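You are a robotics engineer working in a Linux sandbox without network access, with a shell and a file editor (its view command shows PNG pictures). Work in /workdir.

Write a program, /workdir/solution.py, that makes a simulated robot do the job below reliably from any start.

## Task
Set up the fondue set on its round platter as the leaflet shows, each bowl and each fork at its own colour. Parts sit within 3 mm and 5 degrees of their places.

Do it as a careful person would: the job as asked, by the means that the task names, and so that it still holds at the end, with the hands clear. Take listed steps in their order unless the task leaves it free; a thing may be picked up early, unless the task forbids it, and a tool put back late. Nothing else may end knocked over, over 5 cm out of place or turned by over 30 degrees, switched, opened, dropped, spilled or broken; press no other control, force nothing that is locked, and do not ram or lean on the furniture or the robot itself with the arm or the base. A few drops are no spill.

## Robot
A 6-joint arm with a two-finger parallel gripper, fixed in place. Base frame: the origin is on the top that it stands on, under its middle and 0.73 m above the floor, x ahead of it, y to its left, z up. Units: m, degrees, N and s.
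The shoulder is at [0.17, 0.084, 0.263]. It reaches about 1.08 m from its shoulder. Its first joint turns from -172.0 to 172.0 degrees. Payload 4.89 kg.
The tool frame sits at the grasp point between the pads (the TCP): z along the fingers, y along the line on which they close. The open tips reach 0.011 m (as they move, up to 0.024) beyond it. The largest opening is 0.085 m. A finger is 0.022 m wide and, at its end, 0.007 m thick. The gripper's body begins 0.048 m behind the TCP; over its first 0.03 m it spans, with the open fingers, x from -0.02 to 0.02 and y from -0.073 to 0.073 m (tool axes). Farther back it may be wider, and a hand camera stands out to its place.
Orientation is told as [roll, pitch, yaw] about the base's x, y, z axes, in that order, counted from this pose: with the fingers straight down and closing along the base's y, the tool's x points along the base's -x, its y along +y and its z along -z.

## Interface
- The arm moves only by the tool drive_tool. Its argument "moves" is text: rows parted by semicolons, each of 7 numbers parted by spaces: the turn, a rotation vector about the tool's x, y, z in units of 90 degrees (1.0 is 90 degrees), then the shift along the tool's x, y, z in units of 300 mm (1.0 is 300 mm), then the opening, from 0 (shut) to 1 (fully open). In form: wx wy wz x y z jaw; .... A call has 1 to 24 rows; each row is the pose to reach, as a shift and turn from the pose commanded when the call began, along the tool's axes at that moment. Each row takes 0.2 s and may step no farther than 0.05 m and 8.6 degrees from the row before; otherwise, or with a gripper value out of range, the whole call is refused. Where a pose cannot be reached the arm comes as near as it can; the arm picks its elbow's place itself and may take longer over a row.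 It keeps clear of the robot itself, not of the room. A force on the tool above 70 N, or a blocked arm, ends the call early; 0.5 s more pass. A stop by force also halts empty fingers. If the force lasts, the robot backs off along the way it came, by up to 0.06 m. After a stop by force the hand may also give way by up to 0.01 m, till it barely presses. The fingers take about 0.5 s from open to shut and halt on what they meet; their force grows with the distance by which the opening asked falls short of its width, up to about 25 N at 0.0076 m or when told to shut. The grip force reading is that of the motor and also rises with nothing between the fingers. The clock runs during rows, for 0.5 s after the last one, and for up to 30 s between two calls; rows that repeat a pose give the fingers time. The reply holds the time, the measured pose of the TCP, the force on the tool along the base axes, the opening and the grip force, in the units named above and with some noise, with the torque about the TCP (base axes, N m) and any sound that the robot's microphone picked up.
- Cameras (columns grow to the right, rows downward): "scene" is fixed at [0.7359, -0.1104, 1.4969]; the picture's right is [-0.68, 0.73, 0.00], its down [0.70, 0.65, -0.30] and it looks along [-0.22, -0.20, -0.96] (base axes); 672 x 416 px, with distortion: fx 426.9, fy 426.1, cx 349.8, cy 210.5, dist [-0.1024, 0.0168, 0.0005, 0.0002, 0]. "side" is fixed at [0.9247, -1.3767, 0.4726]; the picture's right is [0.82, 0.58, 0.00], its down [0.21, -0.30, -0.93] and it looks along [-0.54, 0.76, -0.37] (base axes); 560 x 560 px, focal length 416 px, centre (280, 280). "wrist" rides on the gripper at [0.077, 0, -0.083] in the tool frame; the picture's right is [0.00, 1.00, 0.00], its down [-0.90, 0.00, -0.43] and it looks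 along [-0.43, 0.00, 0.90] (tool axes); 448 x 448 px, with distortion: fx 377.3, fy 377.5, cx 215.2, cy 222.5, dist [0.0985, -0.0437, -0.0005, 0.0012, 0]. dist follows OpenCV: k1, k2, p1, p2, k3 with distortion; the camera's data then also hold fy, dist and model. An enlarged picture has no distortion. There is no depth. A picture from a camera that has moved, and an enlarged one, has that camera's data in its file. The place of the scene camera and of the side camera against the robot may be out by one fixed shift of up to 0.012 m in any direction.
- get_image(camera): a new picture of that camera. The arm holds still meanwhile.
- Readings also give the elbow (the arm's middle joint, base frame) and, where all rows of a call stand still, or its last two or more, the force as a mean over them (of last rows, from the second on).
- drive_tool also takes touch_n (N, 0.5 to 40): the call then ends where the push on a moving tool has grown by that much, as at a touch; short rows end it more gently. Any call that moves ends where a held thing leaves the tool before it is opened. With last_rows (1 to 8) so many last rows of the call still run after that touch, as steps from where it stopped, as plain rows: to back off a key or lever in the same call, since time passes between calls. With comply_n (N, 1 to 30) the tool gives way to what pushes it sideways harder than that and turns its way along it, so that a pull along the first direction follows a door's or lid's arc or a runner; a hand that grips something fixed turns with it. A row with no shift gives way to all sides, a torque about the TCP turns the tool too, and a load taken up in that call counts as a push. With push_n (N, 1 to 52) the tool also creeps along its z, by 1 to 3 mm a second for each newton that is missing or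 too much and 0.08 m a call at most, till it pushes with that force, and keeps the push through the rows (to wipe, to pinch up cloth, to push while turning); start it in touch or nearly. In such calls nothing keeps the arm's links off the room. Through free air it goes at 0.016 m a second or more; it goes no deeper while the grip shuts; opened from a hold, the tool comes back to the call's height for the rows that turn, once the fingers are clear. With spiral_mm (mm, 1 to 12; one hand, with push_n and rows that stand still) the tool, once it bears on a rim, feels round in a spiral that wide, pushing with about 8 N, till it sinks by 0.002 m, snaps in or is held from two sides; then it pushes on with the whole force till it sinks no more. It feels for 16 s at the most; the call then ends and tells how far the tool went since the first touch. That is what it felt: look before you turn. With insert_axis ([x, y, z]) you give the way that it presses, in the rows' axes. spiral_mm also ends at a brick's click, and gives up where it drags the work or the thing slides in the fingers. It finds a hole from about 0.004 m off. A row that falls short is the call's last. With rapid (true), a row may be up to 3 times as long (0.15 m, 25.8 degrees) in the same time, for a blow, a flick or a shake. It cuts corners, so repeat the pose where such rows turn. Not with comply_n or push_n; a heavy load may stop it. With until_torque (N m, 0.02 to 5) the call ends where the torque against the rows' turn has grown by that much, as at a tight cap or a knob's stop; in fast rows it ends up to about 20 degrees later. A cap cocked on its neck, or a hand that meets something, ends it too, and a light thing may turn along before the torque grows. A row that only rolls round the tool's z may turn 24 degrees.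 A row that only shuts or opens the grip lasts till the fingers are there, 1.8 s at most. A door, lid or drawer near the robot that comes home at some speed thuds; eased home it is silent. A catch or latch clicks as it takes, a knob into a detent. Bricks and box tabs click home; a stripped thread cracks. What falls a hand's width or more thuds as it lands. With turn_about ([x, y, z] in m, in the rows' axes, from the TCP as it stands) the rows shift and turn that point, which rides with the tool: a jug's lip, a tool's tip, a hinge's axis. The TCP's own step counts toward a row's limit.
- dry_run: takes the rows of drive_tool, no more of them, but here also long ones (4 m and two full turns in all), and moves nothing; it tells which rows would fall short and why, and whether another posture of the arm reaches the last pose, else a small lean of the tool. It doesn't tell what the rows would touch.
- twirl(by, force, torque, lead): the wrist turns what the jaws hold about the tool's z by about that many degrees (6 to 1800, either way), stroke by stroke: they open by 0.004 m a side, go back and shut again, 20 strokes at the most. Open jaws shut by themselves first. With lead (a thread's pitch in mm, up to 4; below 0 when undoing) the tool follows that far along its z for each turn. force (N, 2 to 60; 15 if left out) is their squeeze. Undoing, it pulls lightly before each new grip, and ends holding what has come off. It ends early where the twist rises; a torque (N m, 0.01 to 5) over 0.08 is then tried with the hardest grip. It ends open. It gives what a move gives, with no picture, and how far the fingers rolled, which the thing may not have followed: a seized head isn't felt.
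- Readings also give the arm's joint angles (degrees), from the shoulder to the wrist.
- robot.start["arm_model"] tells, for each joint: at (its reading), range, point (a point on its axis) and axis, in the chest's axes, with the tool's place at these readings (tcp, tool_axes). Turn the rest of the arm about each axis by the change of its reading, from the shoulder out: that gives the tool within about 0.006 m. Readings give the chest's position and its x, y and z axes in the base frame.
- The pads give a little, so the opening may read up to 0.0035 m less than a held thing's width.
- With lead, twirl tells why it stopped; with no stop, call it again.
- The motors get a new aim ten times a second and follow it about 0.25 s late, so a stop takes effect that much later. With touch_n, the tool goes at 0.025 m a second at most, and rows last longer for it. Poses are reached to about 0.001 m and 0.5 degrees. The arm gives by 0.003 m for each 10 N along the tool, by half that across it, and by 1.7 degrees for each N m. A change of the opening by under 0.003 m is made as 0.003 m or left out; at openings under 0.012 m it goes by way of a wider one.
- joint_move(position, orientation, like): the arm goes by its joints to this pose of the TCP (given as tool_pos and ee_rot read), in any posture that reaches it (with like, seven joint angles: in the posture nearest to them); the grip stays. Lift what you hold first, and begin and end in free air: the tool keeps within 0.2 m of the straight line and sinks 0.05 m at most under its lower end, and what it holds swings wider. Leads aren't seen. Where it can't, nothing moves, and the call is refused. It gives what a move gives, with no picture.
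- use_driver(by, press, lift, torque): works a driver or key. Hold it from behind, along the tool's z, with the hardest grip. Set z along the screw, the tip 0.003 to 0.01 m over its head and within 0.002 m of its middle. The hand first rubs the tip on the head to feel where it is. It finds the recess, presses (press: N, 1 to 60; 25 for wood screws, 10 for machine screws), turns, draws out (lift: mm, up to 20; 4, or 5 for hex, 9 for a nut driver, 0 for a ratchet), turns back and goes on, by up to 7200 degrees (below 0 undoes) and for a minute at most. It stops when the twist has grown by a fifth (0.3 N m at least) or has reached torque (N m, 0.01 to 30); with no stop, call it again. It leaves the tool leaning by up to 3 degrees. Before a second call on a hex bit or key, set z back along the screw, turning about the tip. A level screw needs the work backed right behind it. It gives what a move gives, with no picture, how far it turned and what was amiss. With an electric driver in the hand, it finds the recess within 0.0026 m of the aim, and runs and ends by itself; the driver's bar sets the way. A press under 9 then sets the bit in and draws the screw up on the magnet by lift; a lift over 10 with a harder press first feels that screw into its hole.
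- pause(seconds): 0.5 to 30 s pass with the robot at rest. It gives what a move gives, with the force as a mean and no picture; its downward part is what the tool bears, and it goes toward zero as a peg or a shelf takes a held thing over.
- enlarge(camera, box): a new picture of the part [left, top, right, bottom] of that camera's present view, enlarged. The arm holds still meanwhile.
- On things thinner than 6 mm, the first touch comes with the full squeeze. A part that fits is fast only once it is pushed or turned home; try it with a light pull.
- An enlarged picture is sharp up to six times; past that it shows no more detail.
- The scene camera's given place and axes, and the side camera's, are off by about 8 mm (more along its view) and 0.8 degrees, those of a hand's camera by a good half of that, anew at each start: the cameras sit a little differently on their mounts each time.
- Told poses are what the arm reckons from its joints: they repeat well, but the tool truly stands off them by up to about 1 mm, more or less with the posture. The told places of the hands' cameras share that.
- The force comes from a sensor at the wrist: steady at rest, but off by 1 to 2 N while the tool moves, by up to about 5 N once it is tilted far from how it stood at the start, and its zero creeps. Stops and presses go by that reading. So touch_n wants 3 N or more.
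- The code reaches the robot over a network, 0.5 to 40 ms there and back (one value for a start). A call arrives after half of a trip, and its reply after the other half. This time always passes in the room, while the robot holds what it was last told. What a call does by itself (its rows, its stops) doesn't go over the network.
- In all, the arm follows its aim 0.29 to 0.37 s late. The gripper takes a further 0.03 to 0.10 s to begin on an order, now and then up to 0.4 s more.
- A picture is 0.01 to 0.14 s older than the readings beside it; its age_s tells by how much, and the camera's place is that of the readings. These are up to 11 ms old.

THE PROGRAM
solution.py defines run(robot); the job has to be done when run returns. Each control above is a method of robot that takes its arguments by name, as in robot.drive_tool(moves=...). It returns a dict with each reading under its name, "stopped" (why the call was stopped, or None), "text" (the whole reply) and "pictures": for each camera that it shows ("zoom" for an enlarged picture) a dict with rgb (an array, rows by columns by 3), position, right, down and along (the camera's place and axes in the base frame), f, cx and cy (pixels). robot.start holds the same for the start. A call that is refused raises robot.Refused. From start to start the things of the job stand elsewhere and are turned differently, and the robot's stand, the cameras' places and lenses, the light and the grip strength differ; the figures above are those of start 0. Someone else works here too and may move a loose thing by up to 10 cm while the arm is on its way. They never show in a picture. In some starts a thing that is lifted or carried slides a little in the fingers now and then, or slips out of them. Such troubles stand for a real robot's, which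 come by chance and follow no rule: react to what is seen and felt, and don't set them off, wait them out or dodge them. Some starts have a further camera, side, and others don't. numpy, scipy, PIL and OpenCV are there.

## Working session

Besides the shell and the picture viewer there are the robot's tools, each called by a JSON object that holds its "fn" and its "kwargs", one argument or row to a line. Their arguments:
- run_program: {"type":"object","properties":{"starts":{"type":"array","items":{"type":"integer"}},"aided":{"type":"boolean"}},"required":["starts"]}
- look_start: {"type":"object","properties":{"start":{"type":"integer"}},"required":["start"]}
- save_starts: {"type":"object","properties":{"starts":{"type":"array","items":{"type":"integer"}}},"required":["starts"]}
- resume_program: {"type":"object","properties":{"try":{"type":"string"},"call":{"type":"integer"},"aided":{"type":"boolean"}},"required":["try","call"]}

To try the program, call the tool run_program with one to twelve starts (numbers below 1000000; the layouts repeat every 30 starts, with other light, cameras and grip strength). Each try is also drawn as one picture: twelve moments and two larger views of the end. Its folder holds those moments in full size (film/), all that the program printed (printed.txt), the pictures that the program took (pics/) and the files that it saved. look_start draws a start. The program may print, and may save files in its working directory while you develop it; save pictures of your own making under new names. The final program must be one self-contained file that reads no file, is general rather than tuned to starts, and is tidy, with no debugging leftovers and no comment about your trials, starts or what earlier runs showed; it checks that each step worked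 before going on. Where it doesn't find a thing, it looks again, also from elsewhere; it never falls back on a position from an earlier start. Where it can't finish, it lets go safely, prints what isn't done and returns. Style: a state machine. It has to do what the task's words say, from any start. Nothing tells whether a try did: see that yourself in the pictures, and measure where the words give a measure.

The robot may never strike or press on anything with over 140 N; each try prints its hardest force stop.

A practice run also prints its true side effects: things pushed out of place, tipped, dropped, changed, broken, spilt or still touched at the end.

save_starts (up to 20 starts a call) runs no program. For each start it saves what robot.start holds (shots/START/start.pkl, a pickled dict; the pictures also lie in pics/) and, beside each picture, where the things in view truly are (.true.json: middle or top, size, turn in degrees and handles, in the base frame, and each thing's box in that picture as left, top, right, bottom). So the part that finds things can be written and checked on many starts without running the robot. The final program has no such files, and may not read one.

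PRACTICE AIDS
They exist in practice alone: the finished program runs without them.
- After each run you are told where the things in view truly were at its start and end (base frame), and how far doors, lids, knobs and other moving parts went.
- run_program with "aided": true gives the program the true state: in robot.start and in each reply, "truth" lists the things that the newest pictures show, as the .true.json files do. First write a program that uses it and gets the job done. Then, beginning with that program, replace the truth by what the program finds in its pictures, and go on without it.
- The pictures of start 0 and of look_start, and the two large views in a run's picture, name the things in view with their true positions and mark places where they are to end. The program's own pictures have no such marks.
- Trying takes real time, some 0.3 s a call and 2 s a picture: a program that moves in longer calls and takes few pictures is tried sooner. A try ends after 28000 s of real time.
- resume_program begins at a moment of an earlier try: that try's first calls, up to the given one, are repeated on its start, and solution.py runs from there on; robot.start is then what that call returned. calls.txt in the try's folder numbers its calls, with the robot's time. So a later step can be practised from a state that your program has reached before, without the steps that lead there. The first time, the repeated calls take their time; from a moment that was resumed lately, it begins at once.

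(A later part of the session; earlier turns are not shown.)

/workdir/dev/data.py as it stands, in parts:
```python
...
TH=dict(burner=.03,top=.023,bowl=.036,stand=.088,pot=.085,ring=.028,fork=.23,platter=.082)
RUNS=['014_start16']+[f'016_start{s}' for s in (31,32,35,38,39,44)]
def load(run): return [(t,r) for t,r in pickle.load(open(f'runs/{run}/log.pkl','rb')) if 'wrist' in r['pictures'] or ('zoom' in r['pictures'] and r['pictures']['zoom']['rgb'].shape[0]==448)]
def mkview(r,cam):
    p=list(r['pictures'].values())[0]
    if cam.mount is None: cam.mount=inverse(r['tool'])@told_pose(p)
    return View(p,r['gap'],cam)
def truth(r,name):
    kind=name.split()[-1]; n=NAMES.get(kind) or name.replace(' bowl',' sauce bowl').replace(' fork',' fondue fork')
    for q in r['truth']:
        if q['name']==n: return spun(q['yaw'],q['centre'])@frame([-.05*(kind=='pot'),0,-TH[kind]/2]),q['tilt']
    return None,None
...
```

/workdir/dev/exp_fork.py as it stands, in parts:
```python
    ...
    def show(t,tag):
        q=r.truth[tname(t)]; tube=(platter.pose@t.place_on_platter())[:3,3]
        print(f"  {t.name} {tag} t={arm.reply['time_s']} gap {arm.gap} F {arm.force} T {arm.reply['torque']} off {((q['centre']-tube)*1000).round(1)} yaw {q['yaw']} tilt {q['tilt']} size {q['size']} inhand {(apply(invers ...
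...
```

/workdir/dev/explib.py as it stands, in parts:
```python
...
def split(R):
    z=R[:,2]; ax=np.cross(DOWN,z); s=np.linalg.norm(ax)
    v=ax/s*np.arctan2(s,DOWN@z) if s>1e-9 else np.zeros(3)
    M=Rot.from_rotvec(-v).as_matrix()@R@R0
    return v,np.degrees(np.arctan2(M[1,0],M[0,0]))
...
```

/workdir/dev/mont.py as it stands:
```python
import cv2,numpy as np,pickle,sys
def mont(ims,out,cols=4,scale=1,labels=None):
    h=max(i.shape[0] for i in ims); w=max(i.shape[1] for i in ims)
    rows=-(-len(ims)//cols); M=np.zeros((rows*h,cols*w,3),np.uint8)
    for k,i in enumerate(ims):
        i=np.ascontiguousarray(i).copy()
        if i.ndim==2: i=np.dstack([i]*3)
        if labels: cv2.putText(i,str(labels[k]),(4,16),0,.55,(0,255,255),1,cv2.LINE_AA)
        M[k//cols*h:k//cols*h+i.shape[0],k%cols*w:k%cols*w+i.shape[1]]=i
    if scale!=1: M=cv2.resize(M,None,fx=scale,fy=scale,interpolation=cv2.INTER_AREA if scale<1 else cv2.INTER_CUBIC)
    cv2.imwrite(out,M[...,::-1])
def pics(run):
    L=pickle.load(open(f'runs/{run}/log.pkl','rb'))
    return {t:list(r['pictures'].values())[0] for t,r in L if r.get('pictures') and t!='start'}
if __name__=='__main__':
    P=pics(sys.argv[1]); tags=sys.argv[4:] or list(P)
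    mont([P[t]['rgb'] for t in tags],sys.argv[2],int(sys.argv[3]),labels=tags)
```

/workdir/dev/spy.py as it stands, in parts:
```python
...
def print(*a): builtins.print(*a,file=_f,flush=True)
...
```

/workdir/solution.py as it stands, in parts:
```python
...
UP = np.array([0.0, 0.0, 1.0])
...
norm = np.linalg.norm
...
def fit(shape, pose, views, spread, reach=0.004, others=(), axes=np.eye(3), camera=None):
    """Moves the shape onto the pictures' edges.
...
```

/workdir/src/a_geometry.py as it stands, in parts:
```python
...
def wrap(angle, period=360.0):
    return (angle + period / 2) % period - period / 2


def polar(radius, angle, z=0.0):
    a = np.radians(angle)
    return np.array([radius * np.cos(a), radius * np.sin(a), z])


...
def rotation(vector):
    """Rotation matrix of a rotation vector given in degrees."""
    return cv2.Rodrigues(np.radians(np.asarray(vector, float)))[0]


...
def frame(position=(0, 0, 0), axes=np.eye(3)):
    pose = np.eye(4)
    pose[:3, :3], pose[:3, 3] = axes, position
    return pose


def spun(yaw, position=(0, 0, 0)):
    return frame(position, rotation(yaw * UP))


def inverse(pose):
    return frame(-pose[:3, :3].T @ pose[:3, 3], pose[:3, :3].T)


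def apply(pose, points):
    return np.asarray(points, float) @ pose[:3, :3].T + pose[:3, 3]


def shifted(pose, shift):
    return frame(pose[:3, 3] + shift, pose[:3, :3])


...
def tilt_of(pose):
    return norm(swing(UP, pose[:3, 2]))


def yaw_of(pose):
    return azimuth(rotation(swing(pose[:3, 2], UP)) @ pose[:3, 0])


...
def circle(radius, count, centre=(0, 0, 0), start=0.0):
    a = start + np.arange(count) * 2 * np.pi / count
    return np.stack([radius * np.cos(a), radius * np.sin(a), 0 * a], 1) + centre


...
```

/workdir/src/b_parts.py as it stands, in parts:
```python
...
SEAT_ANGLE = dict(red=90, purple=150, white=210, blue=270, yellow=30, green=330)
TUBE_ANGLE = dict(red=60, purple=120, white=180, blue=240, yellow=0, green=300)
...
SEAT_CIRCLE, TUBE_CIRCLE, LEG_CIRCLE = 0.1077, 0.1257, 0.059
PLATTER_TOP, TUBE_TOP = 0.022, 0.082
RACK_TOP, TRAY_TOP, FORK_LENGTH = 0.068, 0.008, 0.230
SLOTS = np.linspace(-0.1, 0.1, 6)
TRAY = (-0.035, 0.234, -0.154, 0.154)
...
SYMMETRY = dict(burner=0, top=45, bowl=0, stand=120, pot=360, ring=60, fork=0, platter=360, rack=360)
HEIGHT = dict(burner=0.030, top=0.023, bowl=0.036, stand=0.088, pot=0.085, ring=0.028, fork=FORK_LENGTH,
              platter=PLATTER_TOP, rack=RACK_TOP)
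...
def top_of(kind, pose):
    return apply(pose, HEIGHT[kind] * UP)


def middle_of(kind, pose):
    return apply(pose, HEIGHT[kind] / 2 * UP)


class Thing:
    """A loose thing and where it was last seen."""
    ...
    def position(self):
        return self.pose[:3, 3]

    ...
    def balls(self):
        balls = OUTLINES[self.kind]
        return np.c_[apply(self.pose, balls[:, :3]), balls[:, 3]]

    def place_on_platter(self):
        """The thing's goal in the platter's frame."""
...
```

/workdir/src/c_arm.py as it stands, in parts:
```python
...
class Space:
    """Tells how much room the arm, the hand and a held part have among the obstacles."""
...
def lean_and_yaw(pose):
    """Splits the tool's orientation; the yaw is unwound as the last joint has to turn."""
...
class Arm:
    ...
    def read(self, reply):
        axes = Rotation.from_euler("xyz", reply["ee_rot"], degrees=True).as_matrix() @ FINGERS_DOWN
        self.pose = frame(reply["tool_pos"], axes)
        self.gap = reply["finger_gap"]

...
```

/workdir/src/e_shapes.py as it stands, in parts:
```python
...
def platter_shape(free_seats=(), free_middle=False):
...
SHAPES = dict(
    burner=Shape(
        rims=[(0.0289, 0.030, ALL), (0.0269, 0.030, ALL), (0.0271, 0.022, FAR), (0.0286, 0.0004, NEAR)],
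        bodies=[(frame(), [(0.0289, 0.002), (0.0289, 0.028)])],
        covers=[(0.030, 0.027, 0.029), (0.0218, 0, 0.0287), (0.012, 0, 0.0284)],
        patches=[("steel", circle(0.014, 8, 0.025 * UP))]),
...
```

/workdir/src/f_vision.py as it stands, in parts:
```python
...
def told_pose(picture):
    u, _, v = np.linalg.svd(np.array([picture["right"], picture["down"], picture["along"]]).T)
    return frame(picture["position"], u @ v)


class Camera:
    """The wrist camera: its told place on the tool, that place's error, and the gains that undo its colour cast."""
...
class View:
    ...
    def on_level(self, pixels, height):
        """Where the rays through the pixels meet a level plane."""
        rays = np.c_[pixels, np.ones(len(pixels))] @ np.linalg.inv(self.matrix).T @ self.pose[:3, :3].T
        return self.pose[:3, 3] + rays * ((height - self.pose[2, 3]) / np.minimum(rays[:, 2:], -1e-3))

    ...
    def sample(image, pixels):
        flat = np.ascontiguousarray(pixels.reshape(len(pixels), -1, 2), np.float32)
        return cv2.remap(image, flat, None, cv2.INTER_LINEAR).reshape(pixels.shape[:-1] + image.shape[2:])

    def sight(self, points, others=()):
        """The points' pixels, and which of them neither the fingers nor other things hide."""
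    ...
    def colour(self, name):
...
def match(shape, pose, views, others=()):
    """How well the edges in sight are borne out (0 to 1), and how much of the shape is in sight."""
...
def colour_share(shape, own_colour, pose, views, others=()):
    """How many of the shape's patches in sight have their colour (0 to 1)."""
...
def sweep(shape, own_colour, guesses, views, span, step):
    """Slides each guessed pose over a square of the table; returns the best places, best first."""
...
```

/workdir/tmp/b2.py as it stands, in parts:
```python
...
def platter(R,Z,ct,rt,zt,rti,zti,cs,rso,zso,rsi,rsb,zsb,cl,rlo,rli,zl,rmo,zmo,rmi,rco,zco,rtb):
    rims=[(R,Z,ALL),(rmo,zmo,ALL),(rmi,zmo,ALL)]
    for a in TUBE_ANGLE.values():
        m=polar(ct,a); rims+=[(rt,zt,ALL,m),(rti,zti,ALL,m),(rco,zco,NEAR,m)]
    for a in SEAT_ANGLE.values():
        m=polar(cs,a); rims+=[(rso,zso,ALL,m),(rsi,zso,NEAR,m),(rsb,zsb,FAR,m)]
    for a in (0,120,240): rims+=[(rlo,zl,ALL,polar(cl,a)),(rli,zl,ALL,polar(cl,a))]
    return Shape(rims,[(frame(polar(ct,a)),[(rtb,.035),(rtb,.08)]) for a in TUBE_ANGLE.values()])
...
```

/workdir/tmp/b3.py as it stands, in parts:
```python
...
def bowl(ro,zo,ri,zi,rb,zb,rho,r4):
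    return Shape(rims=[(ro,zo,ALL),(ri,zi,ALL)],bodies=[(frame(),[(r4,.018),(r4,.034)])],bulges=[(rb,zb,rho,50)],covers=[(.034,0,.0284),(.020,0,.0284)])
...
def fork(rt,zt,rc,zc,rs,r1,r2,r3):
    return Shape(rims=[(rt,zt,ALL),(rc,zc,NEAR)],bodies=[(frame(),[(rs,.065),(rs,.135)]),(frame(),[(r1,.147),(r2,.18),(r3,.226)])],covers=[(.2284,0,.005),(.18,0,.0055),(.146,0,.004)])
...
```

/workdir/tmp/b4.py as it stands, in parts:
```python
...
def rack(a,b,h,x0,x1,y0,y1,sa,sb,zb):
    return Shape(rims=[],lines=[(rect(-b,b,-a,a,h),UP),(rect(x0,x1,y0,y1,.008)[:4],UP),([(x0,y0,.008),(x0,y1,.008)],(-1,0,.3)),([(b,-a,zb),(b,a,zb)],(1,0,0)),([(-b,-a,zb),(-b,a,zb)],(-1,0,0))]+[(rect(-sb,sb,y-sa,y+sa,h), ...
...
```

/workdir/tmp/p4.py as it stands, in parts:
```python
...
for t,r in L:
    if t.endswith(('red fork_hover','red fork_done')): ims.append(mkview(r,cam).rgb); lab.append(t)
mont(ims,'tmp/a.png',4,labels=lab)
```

```bash
cd /workdir; cat > tmp/m1.py <<'E'
exec(open('dev/data.py').read())
np.set_printoptions(precision=6)
for s in range(6):
    st=pickle.load(open(f'shots/{s}/start.pkl','rb')); p=st['pictures']['wrist']; print(st['tool_pos'],st['ee_rot'],p['position'],p['right'],p['along'])
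np.set_printoptions(precision=2)
for t,r in load(RUNS[2])[:60]:
    M=inverse(r['tool'])@told_pose(list(r['pictures'].values())[0]); print(t,M[:3,3]*1000,lean_and_yaw(r['tool'])[0].round())
E
python3 tmp/m1.py
```

```text
[0.5221, -0.3816, 0.3297] [0.0, 0.0, 0.1] [ 0.4452 -0.3823  0.4126] [-0.0014  1.      0.0008] [ 0.431   0.0013 -0.9024]
[0.479, 0.1853, 0.353] [0.1, 0.0, -0.1] [0.4028 0.186  0.4363] [0.0035 1.     0.0025] [ 0.4304  0.0007 -0.9026]
[0.4788, 0.1833, 0.3532] [0.1, 0.0, 0.0] [0.4021 0.184  0.4365] [0.0024 1.     0.0025] [ 0.4289  0.0013 -0.9034]
[0.6127, 0.2462, 0.3453] [0.0, 0.0, 0.0] [0.5356 0.2468 0.428 ] [0.0009 1.     0.0012] [ 0.4317  0.0006 -0.902 ]
[0.551, -0.3387, 0.2758] [0.0, 0.0, 0.0] [ 0.4735 -0.338   0.3588] [0.001  1.     0.0003] [ 0.4296 -0.0002 -0.903 ]
[0.6131, 0.2438, 0.345] [0.0, 0.0, 0.0] [0.5369 0.2444 0.4282] [-0.      1.      0.0008] [ 0.4314  0.0007 -0.9021]
2_overview [ 76.89  -0.89 -83.11] [-0. 25.  0.]
4_overview [ 75.75  -0.13 -83.42] [ 5.  2. -0.]
6_tray [ 76.06  -0.49 -83.31] [18. 18. -0.]
8_tray [ 76.86  -0.9  -83.55] [-0. 26.  0.]
11_calib [ 76.25  -0.1  -83.53] [-0.  0.  0.]
14_calib [ 76.63   0.95 -83.18] [-5.  9.  0.]
17_calib [ 76.54  -0.55 -83.43] [13. 21. -0.]
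20_calib [ 77.04  -1.24 -83.21] [-8. 45.  0.]
24_calib [ 77.04   0.99 -83.13] [-0.  5.  0.]
27_yellow bowl_hover [ 77.19   0.92 -83.4 ] [ 0. -0.  0.]
30_yellow bowl_at [ 77.06   0.63 -83.1 ] [ 0. -0.  0.]
33_yellow bowl_lifted [ 77.09   0.88 -83.31] [ 0. -0.  0.]
35_yellow bowl_over [ 77.04   1.   -82.87] [-0. -0.  0.]
37_yellow bowl_low [ 77.15   0.9  -83.37] [-0. -0.  0.]
41_yellow bowl_done [ 76.95   0.95 -83.17] [ 0. -0.  0.]
45_rack [ 76.8   -0.9  -83.35] [ 0. 65. -0.]
47_rack [ 76.86  -1.07 -83.39] [-0. 65.  0.]
55_dragged [ 77.14  -1.07 -83.38] [-0. 65.  0.]
57_platter [ 76.74  -0.77 -82.88] [ 0. 26. -0.]
59_platter [ 75.92  -0.14 -83.67] [25.  0. -0.]
61_platter [ 76.7    1.16 -83.25] [ 5. -9.  0.]
64_burner_hover [ 75.78  -0.29 -83.66] [20. 15. -0.]
67_burner_at [ 76.18  -0.22 -83.47] [20. 15. -0.]
70_burner_lifted [ 76.    -0.42 -83.33] [20. 15. -0.]
72_burner_over [ 75.89   0.1  -83.51] [25. -2.  0.]
74_burner_low [ 76.14   0.44 -83.51] [25. -2.  0.]
78_burner_done [ 75.89   0.26 -83.73] [25. -2.  0.]
81_top_hover [ 76.35   0.09 -83.39] [24.  7. -0.]
84_top_at [ 76.24   0.09 -83.61] [24.  7. -0.]
87_top_lifted [ 76.04   0.13 -83.71] [24.  7. -0.]
90_top_over [ 75.78   0.3  -83.56] [24.  5. -0.]
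92_top_low [ 76.06   0.05 -83.54] [24.  5. -0.]
96_top_done [ 75.99  -0.07 -83.58] [24.  5. -0.]
99_white bowl_hover [ 76.09  -0.13 -83.64] [21. 13. -0.]
102_white bowl_at [ 76.01  -0.07 -83.34] [21. 13. -0.]
105_white bowl_lifted [ 76.15  -0.36 -83.72] [21. 13. -0.]
107_white bowl_over [ 76.87  -0.95 -83.17] [-5. 24.  0.]
109_white bowl_low [ 76.81  -0.77 -83.09] [-5. 24.  0.]
113_white bowl_done [ 76.7   -1.11 -83.2 ] [-5. 24.  0.]
116_blue bowl_hover [ 77.16  -0.7  -83.28] [-4. 15.  0.]
119_blue bowl_at [ 76.8   -0.97 -82.96] [-4. 15.  0.]
122_blue bowl_lifted [ 76.88  -1.06 -83.15] [-4. 15.  0.]
124_blue bowl_over [ 77.5   -0.82 -83.16] [-12.   8.   0.]
126_blue bowl_low [ 77.45  -0.9  -83.18] [-12.   8.   0.]
130_blue bowl_done [ 77.54  -0.58 -82.74] [-12.   8.   0.]
133_yellow bowl_hover [ 77.61  -0.57 -82.8 ] [ 0.  0. -0.]
136_yellow bowl_at [ 77.56  -0.66 -83.3 ] [ 0.  0. -0.]
139_yellow bowl_lifted [ 77.79  -0.45 -83.4 ] [ 0.  0. -0.]
141_yellow bowl_over [ 77.28  -0.69 -83.27] [ 0. -0.  0.]
143_yellow bowl_low [ 77.39  -0.52 -83.17] [ 0. -0.  0.]
147_yellow bowl_done [ 77.5   -0.72 -83.17] [ 0. -0.  0.]
150_red bowl_hover [ 77.05  -0.98 -83.02] [-18.  30.   0.]
153_red bowl_at [ 77.23  -0.55 -83.05] [-18.  30.   0.]
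156_red bowl_lifted [ 77.53  -1.01 -82.84] [-18.  30.   0.]
159_red bowl_over [ 76.01  -0.19 -83.66] [34.  7. -0.]
161_red bowl_low [ 76.13   0.08 -83.69] [34.  7. -0.]
165_red bowl_done [ 76.27  -0.3  -83.6 ] [34.  7. -0.]
168_green bowl_hover [ 76.99  -0.97 -83.4 ] [-3. 35.  0.]
171_green bowl_at [ 76.7   -1.06 -83.14] [-3. 35.  0.]
174_green bowl_lifted [ 76.99  -1.07 -83.19] [-3. 35.  0.]
```

```bash
cd /workdir
cat > src/g_scene.py <<'E'


# ------------------------------------------------------------------ what is known of the table

SURE, LIKELY = 0.52, 0.40
LEAFLET_SLOPE = 60.0


def levelled(kind, pose):
    """The upright pose that has its top where the given one has."""
    return spun(yaw_of(pose), top_of(kind, pose) - HEIGHT[kind] * UP)


def is_glossy(kind, pose, views):
    """Whether the inside shows sharp glints, as a glazed bowl does and the burner's wadding does not."""
    top, glints = top_of(kind, pose), []
    inside = np.vstack([circle(r, int(r / 0.0004) + 1, top - 0.004 * UP) for r in np.arange(0, 0.019, 0.002)])
    for view in views:
        pixels, seen = view.sight(inside)
        if seen.mean() > 0.8:
            grey, scale = view.rgb.astype(np.float32).mean(2), view.scale(top)
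            fine, coarse = (cv2.GaussianBlur(grey, (0, 0), size * scale) for size in (0.0007, 0.002))
            detail = view.sample(fine - coarse, pixels[seen])
            glints.append(detail.max() / (np.median(abs(detail)) + 1e-6))
    return bool(glints) and np.mean(glints) > 10


class Scene:
    """The things on the table, and how they are found and followed in pictures."""

    def __init__(self):
        self.platter, self.rack = Thing("platter"), Thing("rack")
        self.steps = [[Thing("burner")], [Thing("top")], [Thing("bowl", colour) for colour in SEAT_ANGLE],
                      [Thing("stand")], [Thing("pot")], [Thing("ring")],
                      [Thing("fork", colour) for colour in TUBE_ANGLE]]
        self.parts = [part for step in self.steps for part in step]
        self.things = [self.platter, self.rack, *self.parts]
        self.leaflet = np.zeros((0, 4))

    def of_kind(self, *kinds):
        return [part for part in self.parts if part.kind in kinds]

    def known(self, *skip):
        return [thing for thing in self.things if thing.pose is not None and thing not in skip]

    def space(self, *skip):
        return Space(np.vstack([self.leaflet] + [thing.balls() for thing in self.known(*skip)]))

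    def others(self, thing):
        return [(other.kind, other.pose) for other in self.known(thing)]

    def goal(self, part):
        return self.platter.pose @ part.place_on_platter()

    def shape(self, thing):
        if thing is not self.platter:
            return SHAPES[thing.kind]
        return platter_shape(tuple(bowl.colour for bowl in self.of_kind("bowl") if not bowl.placed),
                             not self.parts[0].placed)

    def tray_margin(self, point):
        """How far within the tray's edges the point lies."""
        x, y, _ = apply(inverse(self.rack.pose), point)
        return min(x - TRAY[0], TRAY[1] - x, y - TRAY[2], TRAY[3] - y)

    def is_over_platter(self, point):
        return self.platter.pose is not None and norm((point - self.platter.position)[:2]) < 0.14

    def level_under(self, point):
        """The height of what bears a part there; off the platter and tray, between the table's and a mat's."""
        if self.is_over_platter(point):
            return PLATTER_TOP
        return TRAY_TOP if self.tray_margin(point) > 0 else 0.003

    def borne_by(self, thing):
        if thing is self.platter:
            return [part for part in self.parts if part.placed]
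        if thing is self.rack and thing.pose is not None:
            return [part for part in self.known(thing, self.platter) if self.tray_margin(part.position) > 0.008]
        return []

    def put(self, thing, pose):
        """Notes a thing's pose; what it bears goes along with it."""
        for part in self.borne_by(thing):
            part.pose = pose @ inverse(thing.pose) @ part.pose
        thing.pose, thing.in_doubt, thing.looks = pose, False, 0

    def rate(self, thing, pose, views):
        """How well the pictures bear the pose out (0 to 1), and how much of the thing they show."""
        shape, others = self.shape(thing), self.others(thing)
        clear, share = match(shape, pose, views, others)
        return clear * min(1.0, 0.4 + colour_share(shape, thing.colour, pose, views, others)), share

    def examine(self, thing, guess, views, reach=0.008):
        """The thing's pose near the guess: upright, unless leaning suits the pictures better."""
        kind, shape, others = thing.kind, self.shape(thing), self.others(thing)

        def fitted(pose, spread, reach):
            return fit(shape, pose, views, spread, reach, others, frame(top_of(kind, pose)))

        def clearness(pose):
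            return match(shape, pose, views, others)[0]

        def with_best_yaw(pose, spread):
            if not 0 < SYMMETRY[kind] < 360:
                return pose
            pose = max((pose @ spun(yaw - SYMMETRY[kind] // 2) for yaw in range(1, SYMMETRY[kind], 3)), key=clearness)
            return fitted(pose, spread, 0.0017)

        if kind in ("platter", "rack"):
            flat = spun(yaw_of(guess), guess[:3, 3] * [1, 1, 0])
            return fitted(flat, [reach / 2, reach / 2, 3e-4, 0.02, 0.02, 300 * reach], reach)
        if kind == "fork":
            slot = guess @ frame(0.05 * UP)
            leaning = [slot @ frame(axes=rotation([a, b, 0])) @ frame(-0.05 * UP)
                       for a, b in itertools.product(np.arange(-4, 4.1, 1), repeat=2)]
            pose = max(leaning, key=lambda pose: self.rate(thing, pose, views)[0])
            return fit(shape, pose, views, [0.001, 0.001, 0.001, 2, 2, 0.01], 0.0025, others, slot)
        depth = 0.004 if max(view.scale(guess[:3, 3]) for view in views) > 1300 else 0.001
        level, lean = [reach, reach, depth, 0.1, 0.1, 5], [0.004, 0.004, depth, 8, 8, 3]
        pose = with_best_yaw(fitted(levelled(kind, guess), level, reach), level)
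        leaning = fitted(fitted(guess if tilt_of(guess) > 2 else pose, lean, 0.005), lean, 0.0025)
        if tilt_of(leaning) > 2:
            leaning = with_best_yaw(leaning, lean)
        return leaning if tilt_of(leaning) > 2 and clearness(leaning) > clearness(pose) + 0.025 else pose

    def is_possible(self, thing, pose):
        """Whether the thing can be there: not sunk into what bears it, nor where another thing is."""
        middle = middle_of(thing.kind, pose)
        floor = PLATTER_TOP * (thing in self.parts and self.is_over_platter(middle))
        return min(pose[2, 3], top_of(thing.kind, pose)[2]) > floor - 0.007 and all(
            norm(middle - other.middle) > 0.012 for other in self.known(thing) if not other.in_doubt)

    def follow(self, thing, views, reaches=(0.0035, 0.008)):
        """Tells whether the pictures show the thing near where it was, and notes its pose."""
        for reach in reaches:
            pose = self.examine(thing, thing.pose, views, reach)
            rating, share = self.rate(thing, pose, views)
            if rating > LIKELY and share > 0.15 and self.is_possible(thing, pose):
                self.put(thing, pose)
                return True
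        return False

    def sightings(self, thing, views, centre, span):
        """Places around the centre where the pictures show the thing, as (rating, pose), best first."""
        turn = dict(platter=6, rack=4, pot=12, stand=30, ring=20, top=15).get(thing.kind, 360)
        level = 0.0 if thing.kind in ("platter", "rack") else self.level_under(centre)
        guesses = [spun(yaw, (*centre[:2], level)) for yaw in range(0, SYMMETRY[thing.kind] or 360, turn)]
        tried, found = [], []
        for guess in sweep(self.shape(thing), thing.colour, guesses, views, span, 0.004):
            if len(tried) < 7 and all(norm(guess - other) > 0.012 for other in tried) and (
                    sum(norm(guess[:3, 3] - other[:3, 3]) < 0.03 for other in tried) < 3):
                tried.append(guess)
                if thing in self.parts:
                    guess = shifted(guess, (self.level_under(guess[:3, 3]) - level) * UP)
                pose = self.examine(thing, guess, views)
                rating, share = self.rate(thing, pose, views)
                if share > 0.3 and self.is_possible(thing, pose):
                    found.append((rating, pose))
        return sorted(found, key=lambda entry: -entry[0])

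    def search(self, thing, views, centre, span, needed=SURE):
        """Tells whether the pictures show the thing around the centre, and notes its pose."""
        for rating, pose in self.sightings(thing, views, centre, span):
            is_pale = thing.name in ("burner", "white bowl")
            if rating > needed and not (is_pale and is_glossy(thing.kind, pose, views) != (thing.kind == "bowl")):
                self.put(thing, pose)
                return True
        return False

    def search_rack(self, views):
        """Tells by their caps which fork stands in which slot; returns whether all were plain to see."""
        forks, shape = self.of_kind("fork"), SHAPES["fork"]
        table = []
        for slot in SLOTS:
            poses = [self.rack.pose @ spun(90, (0, slot, TRAY_TOP)) @ frame(axes=rotation([lean, 0, 0]))
                     for lean in np.arange(-3, 3.1, 1)]
            pose = max(poses, key=lambda pose: match(shape, pose, views)[0])
            table.append((pose, [colour_share(shape, fork.colour, pose, views) for fork in forks]))
        shares = np.array([row for _, row in table])
        slots, chosen = linear_sum_assignment(-shares)
        for slot, index in zip(slots, chosen):
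            self.put(forks[index], table[slot][0])
        return np.sort(shares[slots, chosen])[1] > 0.6

    def search_leaflet(self, views):
        """Finds the leaflet's foot as the near border of the paper, and fences off the slope behind it."""
        middle, points = self.platter.position, []
        for view in views:
            paper = cv2.morphologyEx((view.colour("paper") == 255).astype(np.uint8), cv2.MORPH_CLOSE, np.ones((5, 5)))
            size = int(0.075 * view.scale(middle))
            paper = cv2.morphologyEx(paper, cv2.MORPH_OPEN, np.ones((size, size)), borderValue=0)
            points += list(view.on_level(np.argwhere(paper[::4, ::4])[:, ::-1] * 4, 0.0) - middle)
        points = np.array([point for point in points if 0.14 < norm(point) < 0.34]).reshape(-1, 3)
        if len(points) < 200:
            return False
        distance, bearing = max((np.percentile(points @ polar(1, bearing), 1), bearing) for bearing in range(360))
        if distance < 0.12:
            return False
        along = points @ polar(1, bearing + 90)
        self.leaflet = np.array([[*(middle + polar(distance + z / np.tan(np.radians(LEAFLET_SLOPE)), bearing, z)
                                    + polar(aside, bearing + 90)), 0.005] for z in np.arange(0, 0.28, 0.025)
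                                 for aside in np.arange(along.min() - 0.02, along.max() + 0.04, 0.025)])
        return True

    def calibrate(self, camera, views):
        """Fits the camera's place on its mount to views of the platter, and its colours to the white seat."""
        self.platter.pose = fit(self.shape(self.platter), self.platter.pose, views, [0.01, 0.01, 1e-4, 0.01, 0.01, 2],
                                0.012, camera=camera)
        seat = apply(self.platter.pose, circle(0.012, 12, polar(SEAT_CIRCLE, SEAT_ANGLE["white"], 0.024)))
        whites = np.vstack([view.sample(view.rgb, pixels)[seen] for view in views for pixels, seen in [view.sight(seat)]])
        whites = whites[whites.max(1) < 250]
        if len(whites):
            camera.balance = np.median(whites.mean(1, keepdims=True) / (whites + 1e-3), 0)
            for view in views:
                view.maps.clear()

    def in_hand(self, part, views):
        """The held part's pose near the one expected, and how well the pictures bear it out."""
        shape, tool, others = SHAPES[part.kind], views[0].tool, self.others(part)
        if part.kind == "fork":
            spread, pose = [0.001, 0.001, 0.003, 0.5, 1, 8], part.pose
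            swings = [tool @ frame(axes=rotation([roll, pitch, 0])) @ inverse(tool)
                      for roll in (0, -0.4, 0.4, -0.8, 0.8) for pitch in np.arange(-3, 3.1, 0.25)]
            pose = max((turn @ pose for turn in swings), key=lambda pose: match(shape, pose, views)[0])
            pose = max((pose @ spun(yaw) for yaw in range(-40, 41, 5)), key=lambda pose: match(shape, pose, views[1:])[0])
            found = [fit(shape, pose, views, spread, 0.0017, (), tool)]
        else:
            found = [fit(shape, part.pose, views, spread, reach, others, tool) for spread, reach in (
                ([0.001, 0.001, 0.001, 0.5, 1, 0.7], 0.0025), ([0.004, 0.002, 0.005, 2, 6, 3], 0.008))]
        ratings = [self.rate(part, pose, views)[0] - 0.03 * k for k, pose in enumerate(found)]
        return found[np.argmax(ratings)], max(ratings)
E
cat > tmp/s3.py <<'E'
exec(open('dev/data.py').read())
def err(t,r,pose=None):
    T,tilt=truth(r,t.name); pose=t.pose if pose is None else pose
    if T is None or pose is None: return '-'
    m=lambda P:apply(P,[.05*(t.kind=='pot'),0,TH[t.kind]/2]); sym=SYMMETRY[t.kind]
    return f"{((m(pose)-m(T))*1000).round(1)} y{wrap(yaw_of(pose)-yaw_of(T),sym) if sym else 0:.1f} t{tilt_of(pose):.1f}/{tilt}"
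for run in [RUNS[int(a)] for a in sys.argv[1:]]:
    L=load(run); cam=Camera(None); S=Scene(); print('==',run); t0=time.process_time(); N={t.name:t for t in S.things}
    O=[mkview(r,cam) for t,r in L if t.endswith('overview')]; r0=L[0][1]
    print(S.search(S.rack,O[:1],np.array([.36,-.12,0]),.3,LIKELY),S.search(S.platter,O[1:],np.array([.33,-.46,0]),.3))
    C=[mkview(r,cam) for t,r in L if t.endswith('calib')]
    S.calibrate(cam,C+O[1:]); print('leaflet',S.search_leaflet(O[1:]+C),err(S.platter,r0))
    V=[mkview(r,cam) for t,r in L if t.endswith('tray')]; print('rack',S.follow(S.rack,V,(.012,)),S.search_rack(V+O[:1]),[err(f,r0) for f in S.of_kind('fork')])
    for t in sorted(S.of_kind('burner','top','bowl'),key=lambda t:t.name in('burner','white bowl')):
        print('  ',t.name,S.search(t,V,S.rack.position+[.15,0,0],.25),err(t,r0))
    held=None
    for tag,r in L:
        n,*name,what=tag.split('_'); v=mkview(r,cam)
        if what=='dragged':
            f=truth(r,'red fork')[0]; print(tag, S.search(S.rack,[v],S.rack.position,.2,LIKELY),S.rack.position)
            if f is not None: S.put(S.rack,shifted(S.rack.pose,(f[:3,3]-N['red fork'].position)*[1,0,0]))
        if not name: continue
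        t=N[name[0]]
        if what=='view':
            if t.pose is None: print(tag,S.search(t,[v],truth(r,t.name)[0][:3,3]+[.05,.03,0],.25),err(t,r), t.pose is not None and S.rate(t,t.pose,[v]))
            else: print(tag,S.follow(t,[v]),err(t,r),S.rate(t,t.pose,[v]))
            continue
        if t.kind=='fork': break
        if t.pose is None: t.pose=truth(r,t.name)[0]
        out=''
        if what in('hover','at','done'):
            if what=='done': t.pose=S.goal(t) if S.is_over_platter(t.position) else frame([*t.position[:2],0])
            ok=S.follow(t,[v]) or S.search(t,[v],t.position,.12) and 'searched'; out=f'{ok} {np.round(S.rate(t,t.pose,[v]),2)} {err(t,r)}'
            ih=inverse(v.tool)@t.pose
            if what=='done': t.placed=S.is_over_platter(t.position)
        elif what in('lifted','over','low'):
            t.pose=v.tool@ih; t.pose,q=S.in_hand(t,[v]); ih=inverse(v.tool)@t.pose; out=f'{q:.2f} {err(t,r)}'
        if what in('over','low','done'):
            ok=S.follow(S.platter,[v],(.0025,.008)) or S.search(S.platter,[v],S.platter.position,.12) and 'searched'; out+=f'  | plat {ok} {np.round(S.rate(S.platter,S.platter.pose,[v]),2)} {err(S.platter,r)}'
        print(tag,out)
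    print(round(time.process_time()-t0,1))
E
(python3 tmp/s3.py 3 > tmp/o1.txt 2>&1 &) ; python3 tmp/s3.py 2 > tmp/o2.txt 2>&1; sleep 5; cat tmp/o1.txt
```

```text
== 016_start35
True True
leaflet True [-0.6  0.3 -0.5] y0.3 t0.0/0
rack True True ['[ 0.7  1.  -0. ] y0.0 t0.0/0', '-', '[ 0.7  1.  -0. ] y0.0 t0.0/0', '[-1.3  1.  -0. ] y0.0 t1.0/1', '[-0.3  1.  -0. ] y0.0 t1.0/1', '[ 0.7  1.  -0. ] y0.0 t0.0/0']
   top True [-0.4  0.2 -0.2] y0.1 t0.0/0
   red bowl True [-0.4 -0.6  0. ] y0.0 t0.0/0
   purple bowl True -
   blue bowl True [-1.2 -0.4 -0.4] y0.0 t0.0/0
   yellow bowl True [-0.7 -0.1 -0.1] y0.0 t0.0/0
   green bowl True [-0.7 -0.7  0. ] y0.0 t0.0/0
   burner True [ 0.9 -0.3  3.2] y0.0 t16.0/0
   white bowl True [-0.9 -0.2 -0.3] y0.0 t0.0/0
27_burner_hover True [0.66 1.  ] [-0.8  0.1  0. ] y0.0 t0.0/0
30_burner_at True [0.62 0.98] [-0.6 -0.1 -0.5] y0.0 t0.0/0
33_burner_lifted 0.58 [-0.3 -0.1 -1.1] y0.0 t0.1/0
35_burner_over 0.59 [-0.4  0.1  0.1] y0.0 t0.3/0  | plat False [0.74 0.04] [-0.6  0.3 -0.5] y0.3 t0.0/0
37_burner_low 0.63 [-1.1  0.9  0.1] y0.0 t0.2/0  | plat False [0.31 0.  ] [-0.6  0.3 -0.5] y0.3 t0.0/0
41_burner_done True [0.65 1.  ] [-0.8  0.6 -0.3] y0.0 t0.0/0  | plat False [0.76 0.06] [-0.6  0.3 -0.5] y0.3 t0.0/0
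54_dragged True [ 0.29 -0.14 -0.  ]
63_burner_hover True [0.75 1.  ] [-0.7  0.6  0.1] y0.0 t0.0/0
66_burner_at True [0.64 0.99] [-0.5  0.4 -0.3] y0.0 t0.0/0
69_burner_lifted 0.65 [-0.4  0.4 -0.5] y0.0 t0.1/0
71_burner_over 0.62 [-0.8  0.9 -0.8] y0.0 t0.6/0  | plat searched [0.84 0.43] [-0.7  0.4 -0.3] y0.2 t0.0/0
73_burner_low 0.67 [-0.4  0.1 -0.8] y0.0 t0.5/0  | plat True [0.85 0.17] [-0.3  0.4 -0.2] y-0.0 t0.0/0
77_burner_done searched [0.61 0.98] [-2.5  4.7 -5.4] y0.0 t17.9/22  | plat True [0.87 0.56] [-0.6  0.2 -0.4] y0.2 t0.0/0
80_top_hover True [0.9 1. ] [-0.2  1.2 -0.5] y-0.0 t0.0/0
83_top_at True [0.83 0.88] [-0.1  1.3 -0.5] y0.0 t0.0/0
86_top_lifted 0.83 [0.2 0.7 0.1] y-0.0 t0.2/0
89_top_over 0.82 [ 0.1  1.4 -0.5] y0.1 t0.4/0  | plat True [0.89 0.54] [-0.3  0.6 -0.3] y0.3 t0.0/0
91_top_low 0.82 [-0.6  0.5 -0.7] y0.1 t0.6/0  | plat True [0.88 0.32] [-0.3  0.3 -0.2] y0.3 t0.0/0
95_top_done True [0.89 0.92] [-0.5  1.4 -0. ] y0.0 t0.0/0  | plat True [0.88 0.41] [-0.3  0.5 -0.4] y0.4 t0.0/0
98_white bowl_hover True [0.89 1.  ] [ 0.2  0.7 -0.8] y0.0 t0.0/0
101_white bowl_at True [0.77 0.98] [ 0.   0.5 -0.3] y0.0 t0.0/0
104_white bowl_lifted 0.74 [-0.6  0.7 -0.1] y0.0 t0.0/0
106_white bowl_over 0.76 [-1.   1.2 -1.1] y0.0 t0.3/1  | plat True [0.85 0.24] [-0.5  0.1 -0.1] y0.3 t0.0/0
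108_white bowl_low 0.75 [-0.5  0.4 -1. ] y0.0 t0.3/1  | plat False [0.87 0.13] [-0.5  0.1 -0.1] y0.3 t0.0/0
112_white bowl_done True [0.83 1.  ] [-1.   0.4 -0.5] y0.0 t0.0/0  | plat True [0.88 0.3 ] [-0.6  0.3 -0.1] y0.3 t0.0/0
115_blue bowl_hover True [0.84 1.  ] [-0.4  0.8 -0.7] y0.0 t0.0/0
118_blue bowl_at True [0.73 0.98] [-1.   0.6 -0.2] y0.0 t0.0/0
121_blue bowl_lifted 0.63 [-0.1  0.3 -0.4] y0.0 t0.0/0
123_blue bowl_over 0.72 [-0.6  0.4 -0.6] y0.0 t0.2/0  | plat True [0.78 0.16] [-0.4  0.9  0. ] y0.1 t0.0/0
125_blue bowl_low 0.69 [-1.2  0.4 -0.6] y0.0 t0.4/1  | plat False [0.76 0.1 ] [-0.4  0.9  0. ] y0.1 t0.0/0
129_blue bowl_done True [0.81 0.94] [-0.8  1.3 -1.3] y0.0 t13.2/13  | plat True [0.78 0.21] [-0.6  0.9 -0. ] y0.2 t0.0/0
132_yellow bowl_hover True [0.8 1. ] [-0.3  0.6  0.2] y0.0 t0.0/0
135_yellow bowl_at True [0.76 0.99] [-0.4  0.8 -0.3] y0.0 t0.0/0
138_yellow bowl_lifted 0.64 [-1.1  0.4 -0.8] y0.0 t0.1/0
140_yellow bowl_over 0.61 [-0.2  0.7 -1.1] y0.0 t2.1/2  | plat True [0.8  0.25] [-0.3  0.8 -0. ] y0.2 t0.0/0
142_yellow bowl_low 0.68 [-0.7  1.5 -0.4] y0.0 t2.3/2  | plat False [0.74 0.13] [-0.3  0.8 -0. ] y0.2 t0.0/0
146_yellow bowl_done True [0.83 1.  ] [-0.3  1.1 -0.7] y0.0 t0.0/0  | plat True [0.86 0.36] [-0.5  0.5 -0.1] y0.1 t0.0/0
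149_green bowl_hover True [0.77 1.  ] [-0.4  1.  -0.8] y0.0 t0.0/0
152_green bowl_at True [0.7  0.96] [-0.5  0.4  0.2] y0.0 t0.0/0
155_green bowl_lifted 0.66 [-0.9  0.4 -0.3] y0.0 t0.1/0
157_green bowl_over 0.70 [-0.4  0.5 -0.2] y0.0 t0.1/0  | plat True [0.81 0.26] [-0.3  0.4 -0.1] y0.2 t0.0/0
159_green bowl_low 0.68 [-0.4  0.7 -0.6] y0.0 t0.2/0  | plat False [0.67 0.11] [-0.3  0.4 -0.1] y0.2 t0.0/0
163_green bowl_done True [0.81 1.  ] [-1.2  0.6 -0.4] y0.0 t0.0/0  | plat True [0.76 0.28] [-0.5  0.5 -0.1] y0.3 t0.0/0
166_red bowl_hover True [0.77 1.  ] [-0.2  1.4 -0.9] y0.0 t0.0/0
169_red bowl_at True [0.68 0.92] [-0.1  1.3  0.2] y0.0 t0.0/0
172_red bowl_lifted 0.57 [-0.4  1.2  0.5] y0.0 t0.0/0
174_red bowl_over 0.76 [ 0.1  0.9 -0.3] y0.0 t0.2/0  | plat True [0.71 0.2 ] [-0.2  0.6 -0.1] y0.4 t0.0/0
176_red bowl_low 0.73 [-0.5  1.6 -0.1] y0.0 t0.2/0  | plat False [0.73 0.13] [-0.2  0.6 -0.1] y0.4 t0.0/0
180_red bowl_done True [0.86 1.  ] [-0.6  1.  -0.2] y0.0 t0.0/0  | plat True [0.81 0.35] [-0.3  0.7 -0.1] y0.2 t0.0/0
194_dragged True [ 0.38 -0.14 -0.  ]
198_stand_view True [-0.3  0.6 -0.5] y-0.1 t5.2/5 (np.float64(0.8708319563524127), np.float64(0.967741935483871))
200_stand_view True [-0.3  0.6 -0.4] y-0.3 t5.1/5 (np.float64(0.9000861282386879), np.float64(1.0))
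203_stand_hover True [0.84 0.62] [-0.6  0.7 -0.7] y-0.2 t5.4/5
206_stand_at True [0.86 0.38] [-0.3  0.7 -0.4] y-0.3 t5.2/5
209_stand_lifted 0.81 [-0.9  0.3 -0.6] y0.1 t3.9/3
211_stand_over 0.82 [-1.   1.  -0.9] y-0.1 t4.0/4  | plat True [0.87 0.33] [-0.5  0.2 -0. ] y0.2 t0.0/0
213_stand_low 0.51 [-8.1  0.5 -8.3] y-5.4 t18.0/26  | plat True [0.74 0.21] [-0.3  0.1 -0. ] y0.2 t0.0/0
217_stand_done False [0.13 0.77] [-8.3 11.1 -3. ] y16.2 t0.0/67  | plat True [0.86 0.53] [-0.3  0.2 -0.2] y0.2 t0.0/0
219_pot_view True [ 92.8 -26.6  -2.9] y163.0 t0.0/0 (np.float64(0.8135563671914294), np.float64(0.668141592920354))
221_pot_view True [ 90.7 -28.8  -1.5] y159.4 t0.0/0 (np.float64(0.6539261541853812), np.float64(0.8933333333333333))
224_pot_hover True [0.56 0.6 ] [ 90.8 -29.7  -0.7] y158.5 t0.0/0
227_pot_at True [0.71 0.37] [ 89.8 -34.5   0.5] y150.5 t2.7/0
230_pot_lifted 0.44 [ 86.7 -39.6   5.9] y145.8 t3.2/1
233_pot_over 0.59 [-73.2 -64.1   1.7] y148.3 t4.6/2  | plat True [0.82 0.33] [-0.4  0.6 -0. ] y0.3 t0.0/0
235_pot_low 0.31 [-76.  -65.9 -24.4] y146.0 t3.9/14  | plat True [0.84 0.34] [-0.4  0.5 -0. ] y0.4 t0.0/0
239_pot_done False [0.08 0.52] [81.3 -6.8 68. ] y-72.6 t0.0/40  | plat True [0.83 0.49] [-0.8  0.3 -0.1] y0.5 t0.0/0
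241_ring_view True [-0.5 -0.8 -2.2] y0.2 t0.0/0 (np.float64(0.8921963516305271), np.float64(0.9826839826839827))
243_ring_view True [-0.7 -0.3 -1.4] y0.3 t0.0/0 (np.float64(0.9032710759343879), np.float64(0.9870689655172413))
246_ring_hover True [0.82 1.  ] [-0.5 -0.  -0.1] y0.2 t0.0/0
249_ring_at True [0.68 0.96] [-0.3  0.4 -0.1] y0.2 t0.1/0
252_ring_lifted 0.72 [-0.3 -0.2 -0. ] y0.0 t0.9/0
255_ring_over 0.70 [-0.5 -0.1 -1. ] y0.1 t1.2/0  | plat False [0.67 0.12] [-0.8  0.3 -0.1] y0.5 t0.0/0
257_ring_low 0.70 [ 0.2 -0.1 -0.3] y0.1 t1.2/0  | plat False [0.39 0.1 ] [-0.8  0.3 -0.1] y0.5 t0.0/0
261_ring_done False [0.11 1.  ] [ 0.1  2.3 21.9] y0.5 t0.0/13  | plat True [0.5  0.22] [-0.6 -0.1 -0.1] y0.4 t0.0/0
32.9
```

```bash
cd /workdir; grep -v "bowl_\(at\|lifted\|hover\)" tmp/o2.txt | cut -c1-170
```

```text
== 016_start32
True True
leaflet True [ 0.2 -1.3 -0.2] y0.6 t0.0/0
rack True True ['[ 0.7 -1.3  0.1] y0.0 t0.0/0', '-', '[ 0.6 -1.3  0.1] y0.0 t0.0/0', '[-0.5 -1.3  0.1] y0.0 t1.0/1', '[-0.6 -1.3  0.1] y0.0 t1.0/1', '[ 0.9 -1.3  0.1] y0.
   top True [ 0.7 -1.1 -0.1] y0.1 t0.0/0
   red bowl True [ 0.4 -1.6 -0.1] y0.0 t0.0/0
   purple bowl True -
   blue bowl True [-0.  -1.5  0.1] y0.0 t0.0/0
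   yellow bowl True [-1.2 -0.5  2.6] y0.0 t0.0/0
   green bowl True [-1.2  0.8 -0.2] y0.0 t14.3/0
   burner True [ 1.  -1.2  0.2] y0.0 t0.0/0
   white bowl True [ 0.2 -1.2 -0.1] y0.0 t0.0/0
35_yellow bowl_over 0.71 [ 0.  -0.8 -0.3] y0.0 t0.2/0  | plat False [0.74 0.05] [ 0.2 -1.3 -0.2] y0.6 t0.0/0
37_yellow bowl_low 0.78 [-0.6 -1.5  0. ] y0.0 t0.2/0  | plat False [0.57 0.01] [ 0.2 -1.3 -0.2] y0.6 t0.0/0
41_yellow bowl_done True [0.83 1.  ] [-0.6 -1.3 -0.5] y0.0 t0.0/0  | plat False [0.78 0.07] [ 0.2 -1.3 -0.2] y0.6 t0.0/0
55_dragged True [ 0.29 -0.16 -0.  ]
64_burner_hover True [0.84 1.  ] [ 1.4 -0.4  1.4] y0.0 t8.0/0
67_burner_at True [0.87 1.  ] [ 0.3 -1.1 -0.2] y0.0 t0.0/0
70_burner_lifted 0.85 [-0.1 -1.2 -0.3] y0.0 t0.1/0
72_burner_over 0.80 [-0.6 -1.7 -0.9] y0.0 t0.6/0  | plat True [0.92 0.35] [-0.  -1.7 -0.2] y0.6 t0.0/0
74_burner_low 0.82 [ 0.2 -1.2 -0.9] y0.0 t0.6/0  | plat True [0.89 0.21] [ 0.2 -1.9 -0.1] y0.6 t0.0/0
78_burner_done True [0.88 1.  ] [ 0.2 -1.4  1. ] y0.0 t0.0/0  | plat True [0.91 0.34] [ 0.1 -1.8 -0.3] y0.6 t0.0/0
81_top_hover True [0.9 1. ] [ 0.1 -1.1 -0.3] y-0.4 t0.0/0
84_top_at True [0.87 0.89] [ 0.2 -1.2 -0.3] y-0.4 t0.0/0
87_top_lifted 0.88 [ 0.4 -1.9  0. ] y0.7 t0.1/0
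90_top_over 0.87 [-0.1 -1.7 -0.5] y-0.1 t0.5/0  | plat True [0.9  0.51] [ 0.4 -1.5 -0.3] y0.6 t0.0/0
92_top_low 0.87 [-0.4 -1.1 -0.2] y-0.1 t0.5/0  | plat True [0.9  0.27] [ 0.3 -1.7 -0.2] y0.6 t0.0/0
96_top_done True [0.91 1.  ] [-0.4 -1.4 -0.6] y-0.2 t0.0/0  | plat True [0.9  0.46] [ 0.1 -1.5 -0.4] y0.6 t0.0/0
107_white bowl_over 0.80 [-0.4 -0.8  0.4] y0.0 t0.2/0  | plat True [0.87 0.22] [ 0.7 -1.3 -0. ] y0.5 t0.0/0
109_white bowl_low 0.80 [ 0.1 -1.3  0.3] y0.0 t0.4/0  | plat False [0.81 0.14] [ 0.7 -1.3 -0. ] y0.5 t0.0/0
113_white bowl_done True [0.78 1.  ] [ 0.7 -1.3  0.1] y0.0 t0.0/0  | plat True [0.8  0.28] [ 0.4 -1.9 -0.2] y0.6 t0.0/0
124_blue bowl_over 0.73 [-0.1 -1.8 -0.1] y0.0 t0.1/0  | plat False [0.71 0.15] [ 0.4 -1.9 -0.2] y0.6 t0.0/0
126_blue bowl_low 0.72 [ 0.4 -1.2 -0.1] y0.0 t0.1/0  | plat False [0.66 0.09] [ 0.4 -1.9 -0.2] y0.6 t0.0/0
130_blue bowl_done True [0.87 1.  ] [ 0.7 -0.8 -0.5] y0.0 t0.0/0  | plat True [0.69 0.22] [ 0.7 -1.4 -0.1] y0.5 t0.0/0
141_yellow bowl_over 0.65 [ 0.6 -0.8 -0.7] y0.0 t0.4/0  | plat True [0.82 0.23] [ 0.8 -1.   0. ] y0.7 t0.0/0
143_yellow bowl_low 0.69 [ 0.6 -0.4 -1. ] y0.0 t0.4/0  | plat False [0.68 0.13] [ 0.8 -1.   0. ] y0.7 t0.0/0
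147_yellow bowl_done True [0.8 1. ] [ 0.1 -1.6 -0.4] y0.0 t0.0/0  | plat True [0.84 0.28] [ 1.  -0.9 -0. ] y0.7 t0.0/0
159_red bowl_over 0.81 [-0.8 -1.6 -0.1] y0.0 t0.2/0  | plat False [0.58 0.11] [ 1.  -0.9 -0. ] y0.7 t0.0/0
161_red bowl_low 0.79 [-0.2 -1.6 -0.5] y0.0 t0.2/0  | plat False [0.55 0.11] [ 1.  -0.9 -0. ] y0.7 t0.0/0
165_red bowl_done True [0.88 1.  ] [-0.2 -1.1 -0.8] y0.0 t0.0/0  | plat True [0.75 0.28] [-0.1 -0.7 -0.1] y0.6 t0.0/0
176_green bowl_over 0.67 [ 0.5  0.4 -0.1] y0.0 t9.1/0  | plat True [0.72 0.16] [ 0.8 -1.4 -0. ] y0.5 t0.0/0
178_green bowl_low 0.69 [0.3 0.2 0.4] y0.0 t9.0/0  | plat False [0.71 0.12] [ 0.8 -1.4 -0. ] y0.5 t0.0/0
182_green bowl_done True [0.84 1.  ] [-0.4 -1.  -0.6] y0.0 t0.0/0  | plat True [0.68 0.28] [ 0.9 -1.5 -0.2] y0.5 t0.0/0
195_dragged True [ 0.1  -0.22  0.  ]
199_stand_view True [-0.4 -1.2 -0. ] y0.6 t0.0/0 (np.float64(0.8963245260969175), np.float64(0.9765625))
201_stand_view True [-0.3 -1.2  0.1] y0.7 t0.0/0 (np.float64(0.9051666051907178), np.float64(0.9759036144578314))
204_stand_hover True [0.89 0.53] [-0.5 -0.9 -0.3] y0.6 t0.0/0
207_stand_at True [0.83 0.36] [-0.5 -1.  -0.3] y53.2 t0.0/0
210_stand_lifted 0.63 [-0.4 -1.5  0. ] y53.3 t0.3/0
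212_stand_over 0.66 [ 1.4 -0.9  2.6] y55.7 t1.7/0  | plat True [0.81 0.21] [ 0.4 -2.  -0.1] y0.4 t0.0/0
214_stand_low 0.65 [ 0.7 -1.1  1.8] y55.6 t1.6/0  | plat False [0.61 0.13] [ 0.4 -2.  -0.1] y0.4 t0.0/0
218_stand_done False [0.67 0.52] [ 0.4 -2.  -0.1] y0.4 t0.0/0  | plat True [0.82 0.32] [-0.2 -1.2 -0.1] y0.6 t0.0/0
220_pot_view True [  6.8 -92.2  -2.1] y134.0 t0.0/0 (np.float64(0.8306586748427996), np.float64(0.5765765765765766))
222_pot_view True [  6.7 -92.3  -0.4] y134.0 t0.0/0 (np.float64(0.6118626372731606), np.float64(0.8416289592760181))
225_pot_hover True [0.77 0.41] [  6.7 -91.6  -0.2] y134.0 t0.0/0
228_pot_at True [0.81 0.33] [  5.7 -89.1  -1.3] y134.0 t2.6/0
231_pot_lifted 0.57 [ -0.6 -90.3  -6.6] y132.2 t1.7/8
234_pot_over 0.64 [-78.9 -42.2  -6.2] y132.9 t0.1/8  | plat True [0.66 0.18] [ 0.2 -1.4 -0. ] y0.6 t0.0/0
236_pot_low 0.63 [-79.8 -42.2  -5.6] y132.9 t0.2/8  | plat True [0.64 0.15] [ 0.2 -1.1  0. ] y0.7 t0.0/0
240_pot_done True [0.75 0.44] [1.1 0.  0.3] y0.1 t0.0/0  | plat True [0.74 0.26] [-0.  -1.3 -0. ] y0.6 t0.0/0
242_ring_view True [-0.7 -2.6 -2.7] y0.6 t0.0/0 (np.float64(0.8819053115453768), np.float64(0.5732758620689655))
244_ring_view True [-0.2 -1.7 -1.4] y0.5 t0.0/0 (np.float64(0.8791495568453568), np.float64(0.5818965517241379))
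247_ring_hover True [0.91 1.  ] [-0.3 -2.1  0.1] y0.3 t0.0/0
250_ring_at True [0.79 0.93] [-0.1 -1.8 -0.2] y0.4 t0.0/0
253_ring_lifted 0.82 [ 0.1 -1.9 -0.5] y0.4 t0.4/0
256_ring_over 0.76 [ 0.1 -1.3 -0.4] y0.5 t0.7/0  | plat False [0.49 0.01] [-0.  -1.3 -0. ] y0.6 t0.0/0
258_ring_low 0.77 [ 0.2 -2.2  0.3] y0.4 t0.7/0  | plat False [0.34 0.  ] [-0.  -1.3 -0. ] y0.6 t0.0/0
262_ring_done True [0.86 1.  ] [-0.2 -2.1 -0.2] y0.6 t0.0/0  | plat False [0.65 0.07] [-0.  -1.3 -0. ] y0.6 t0.0/0
33.6
```

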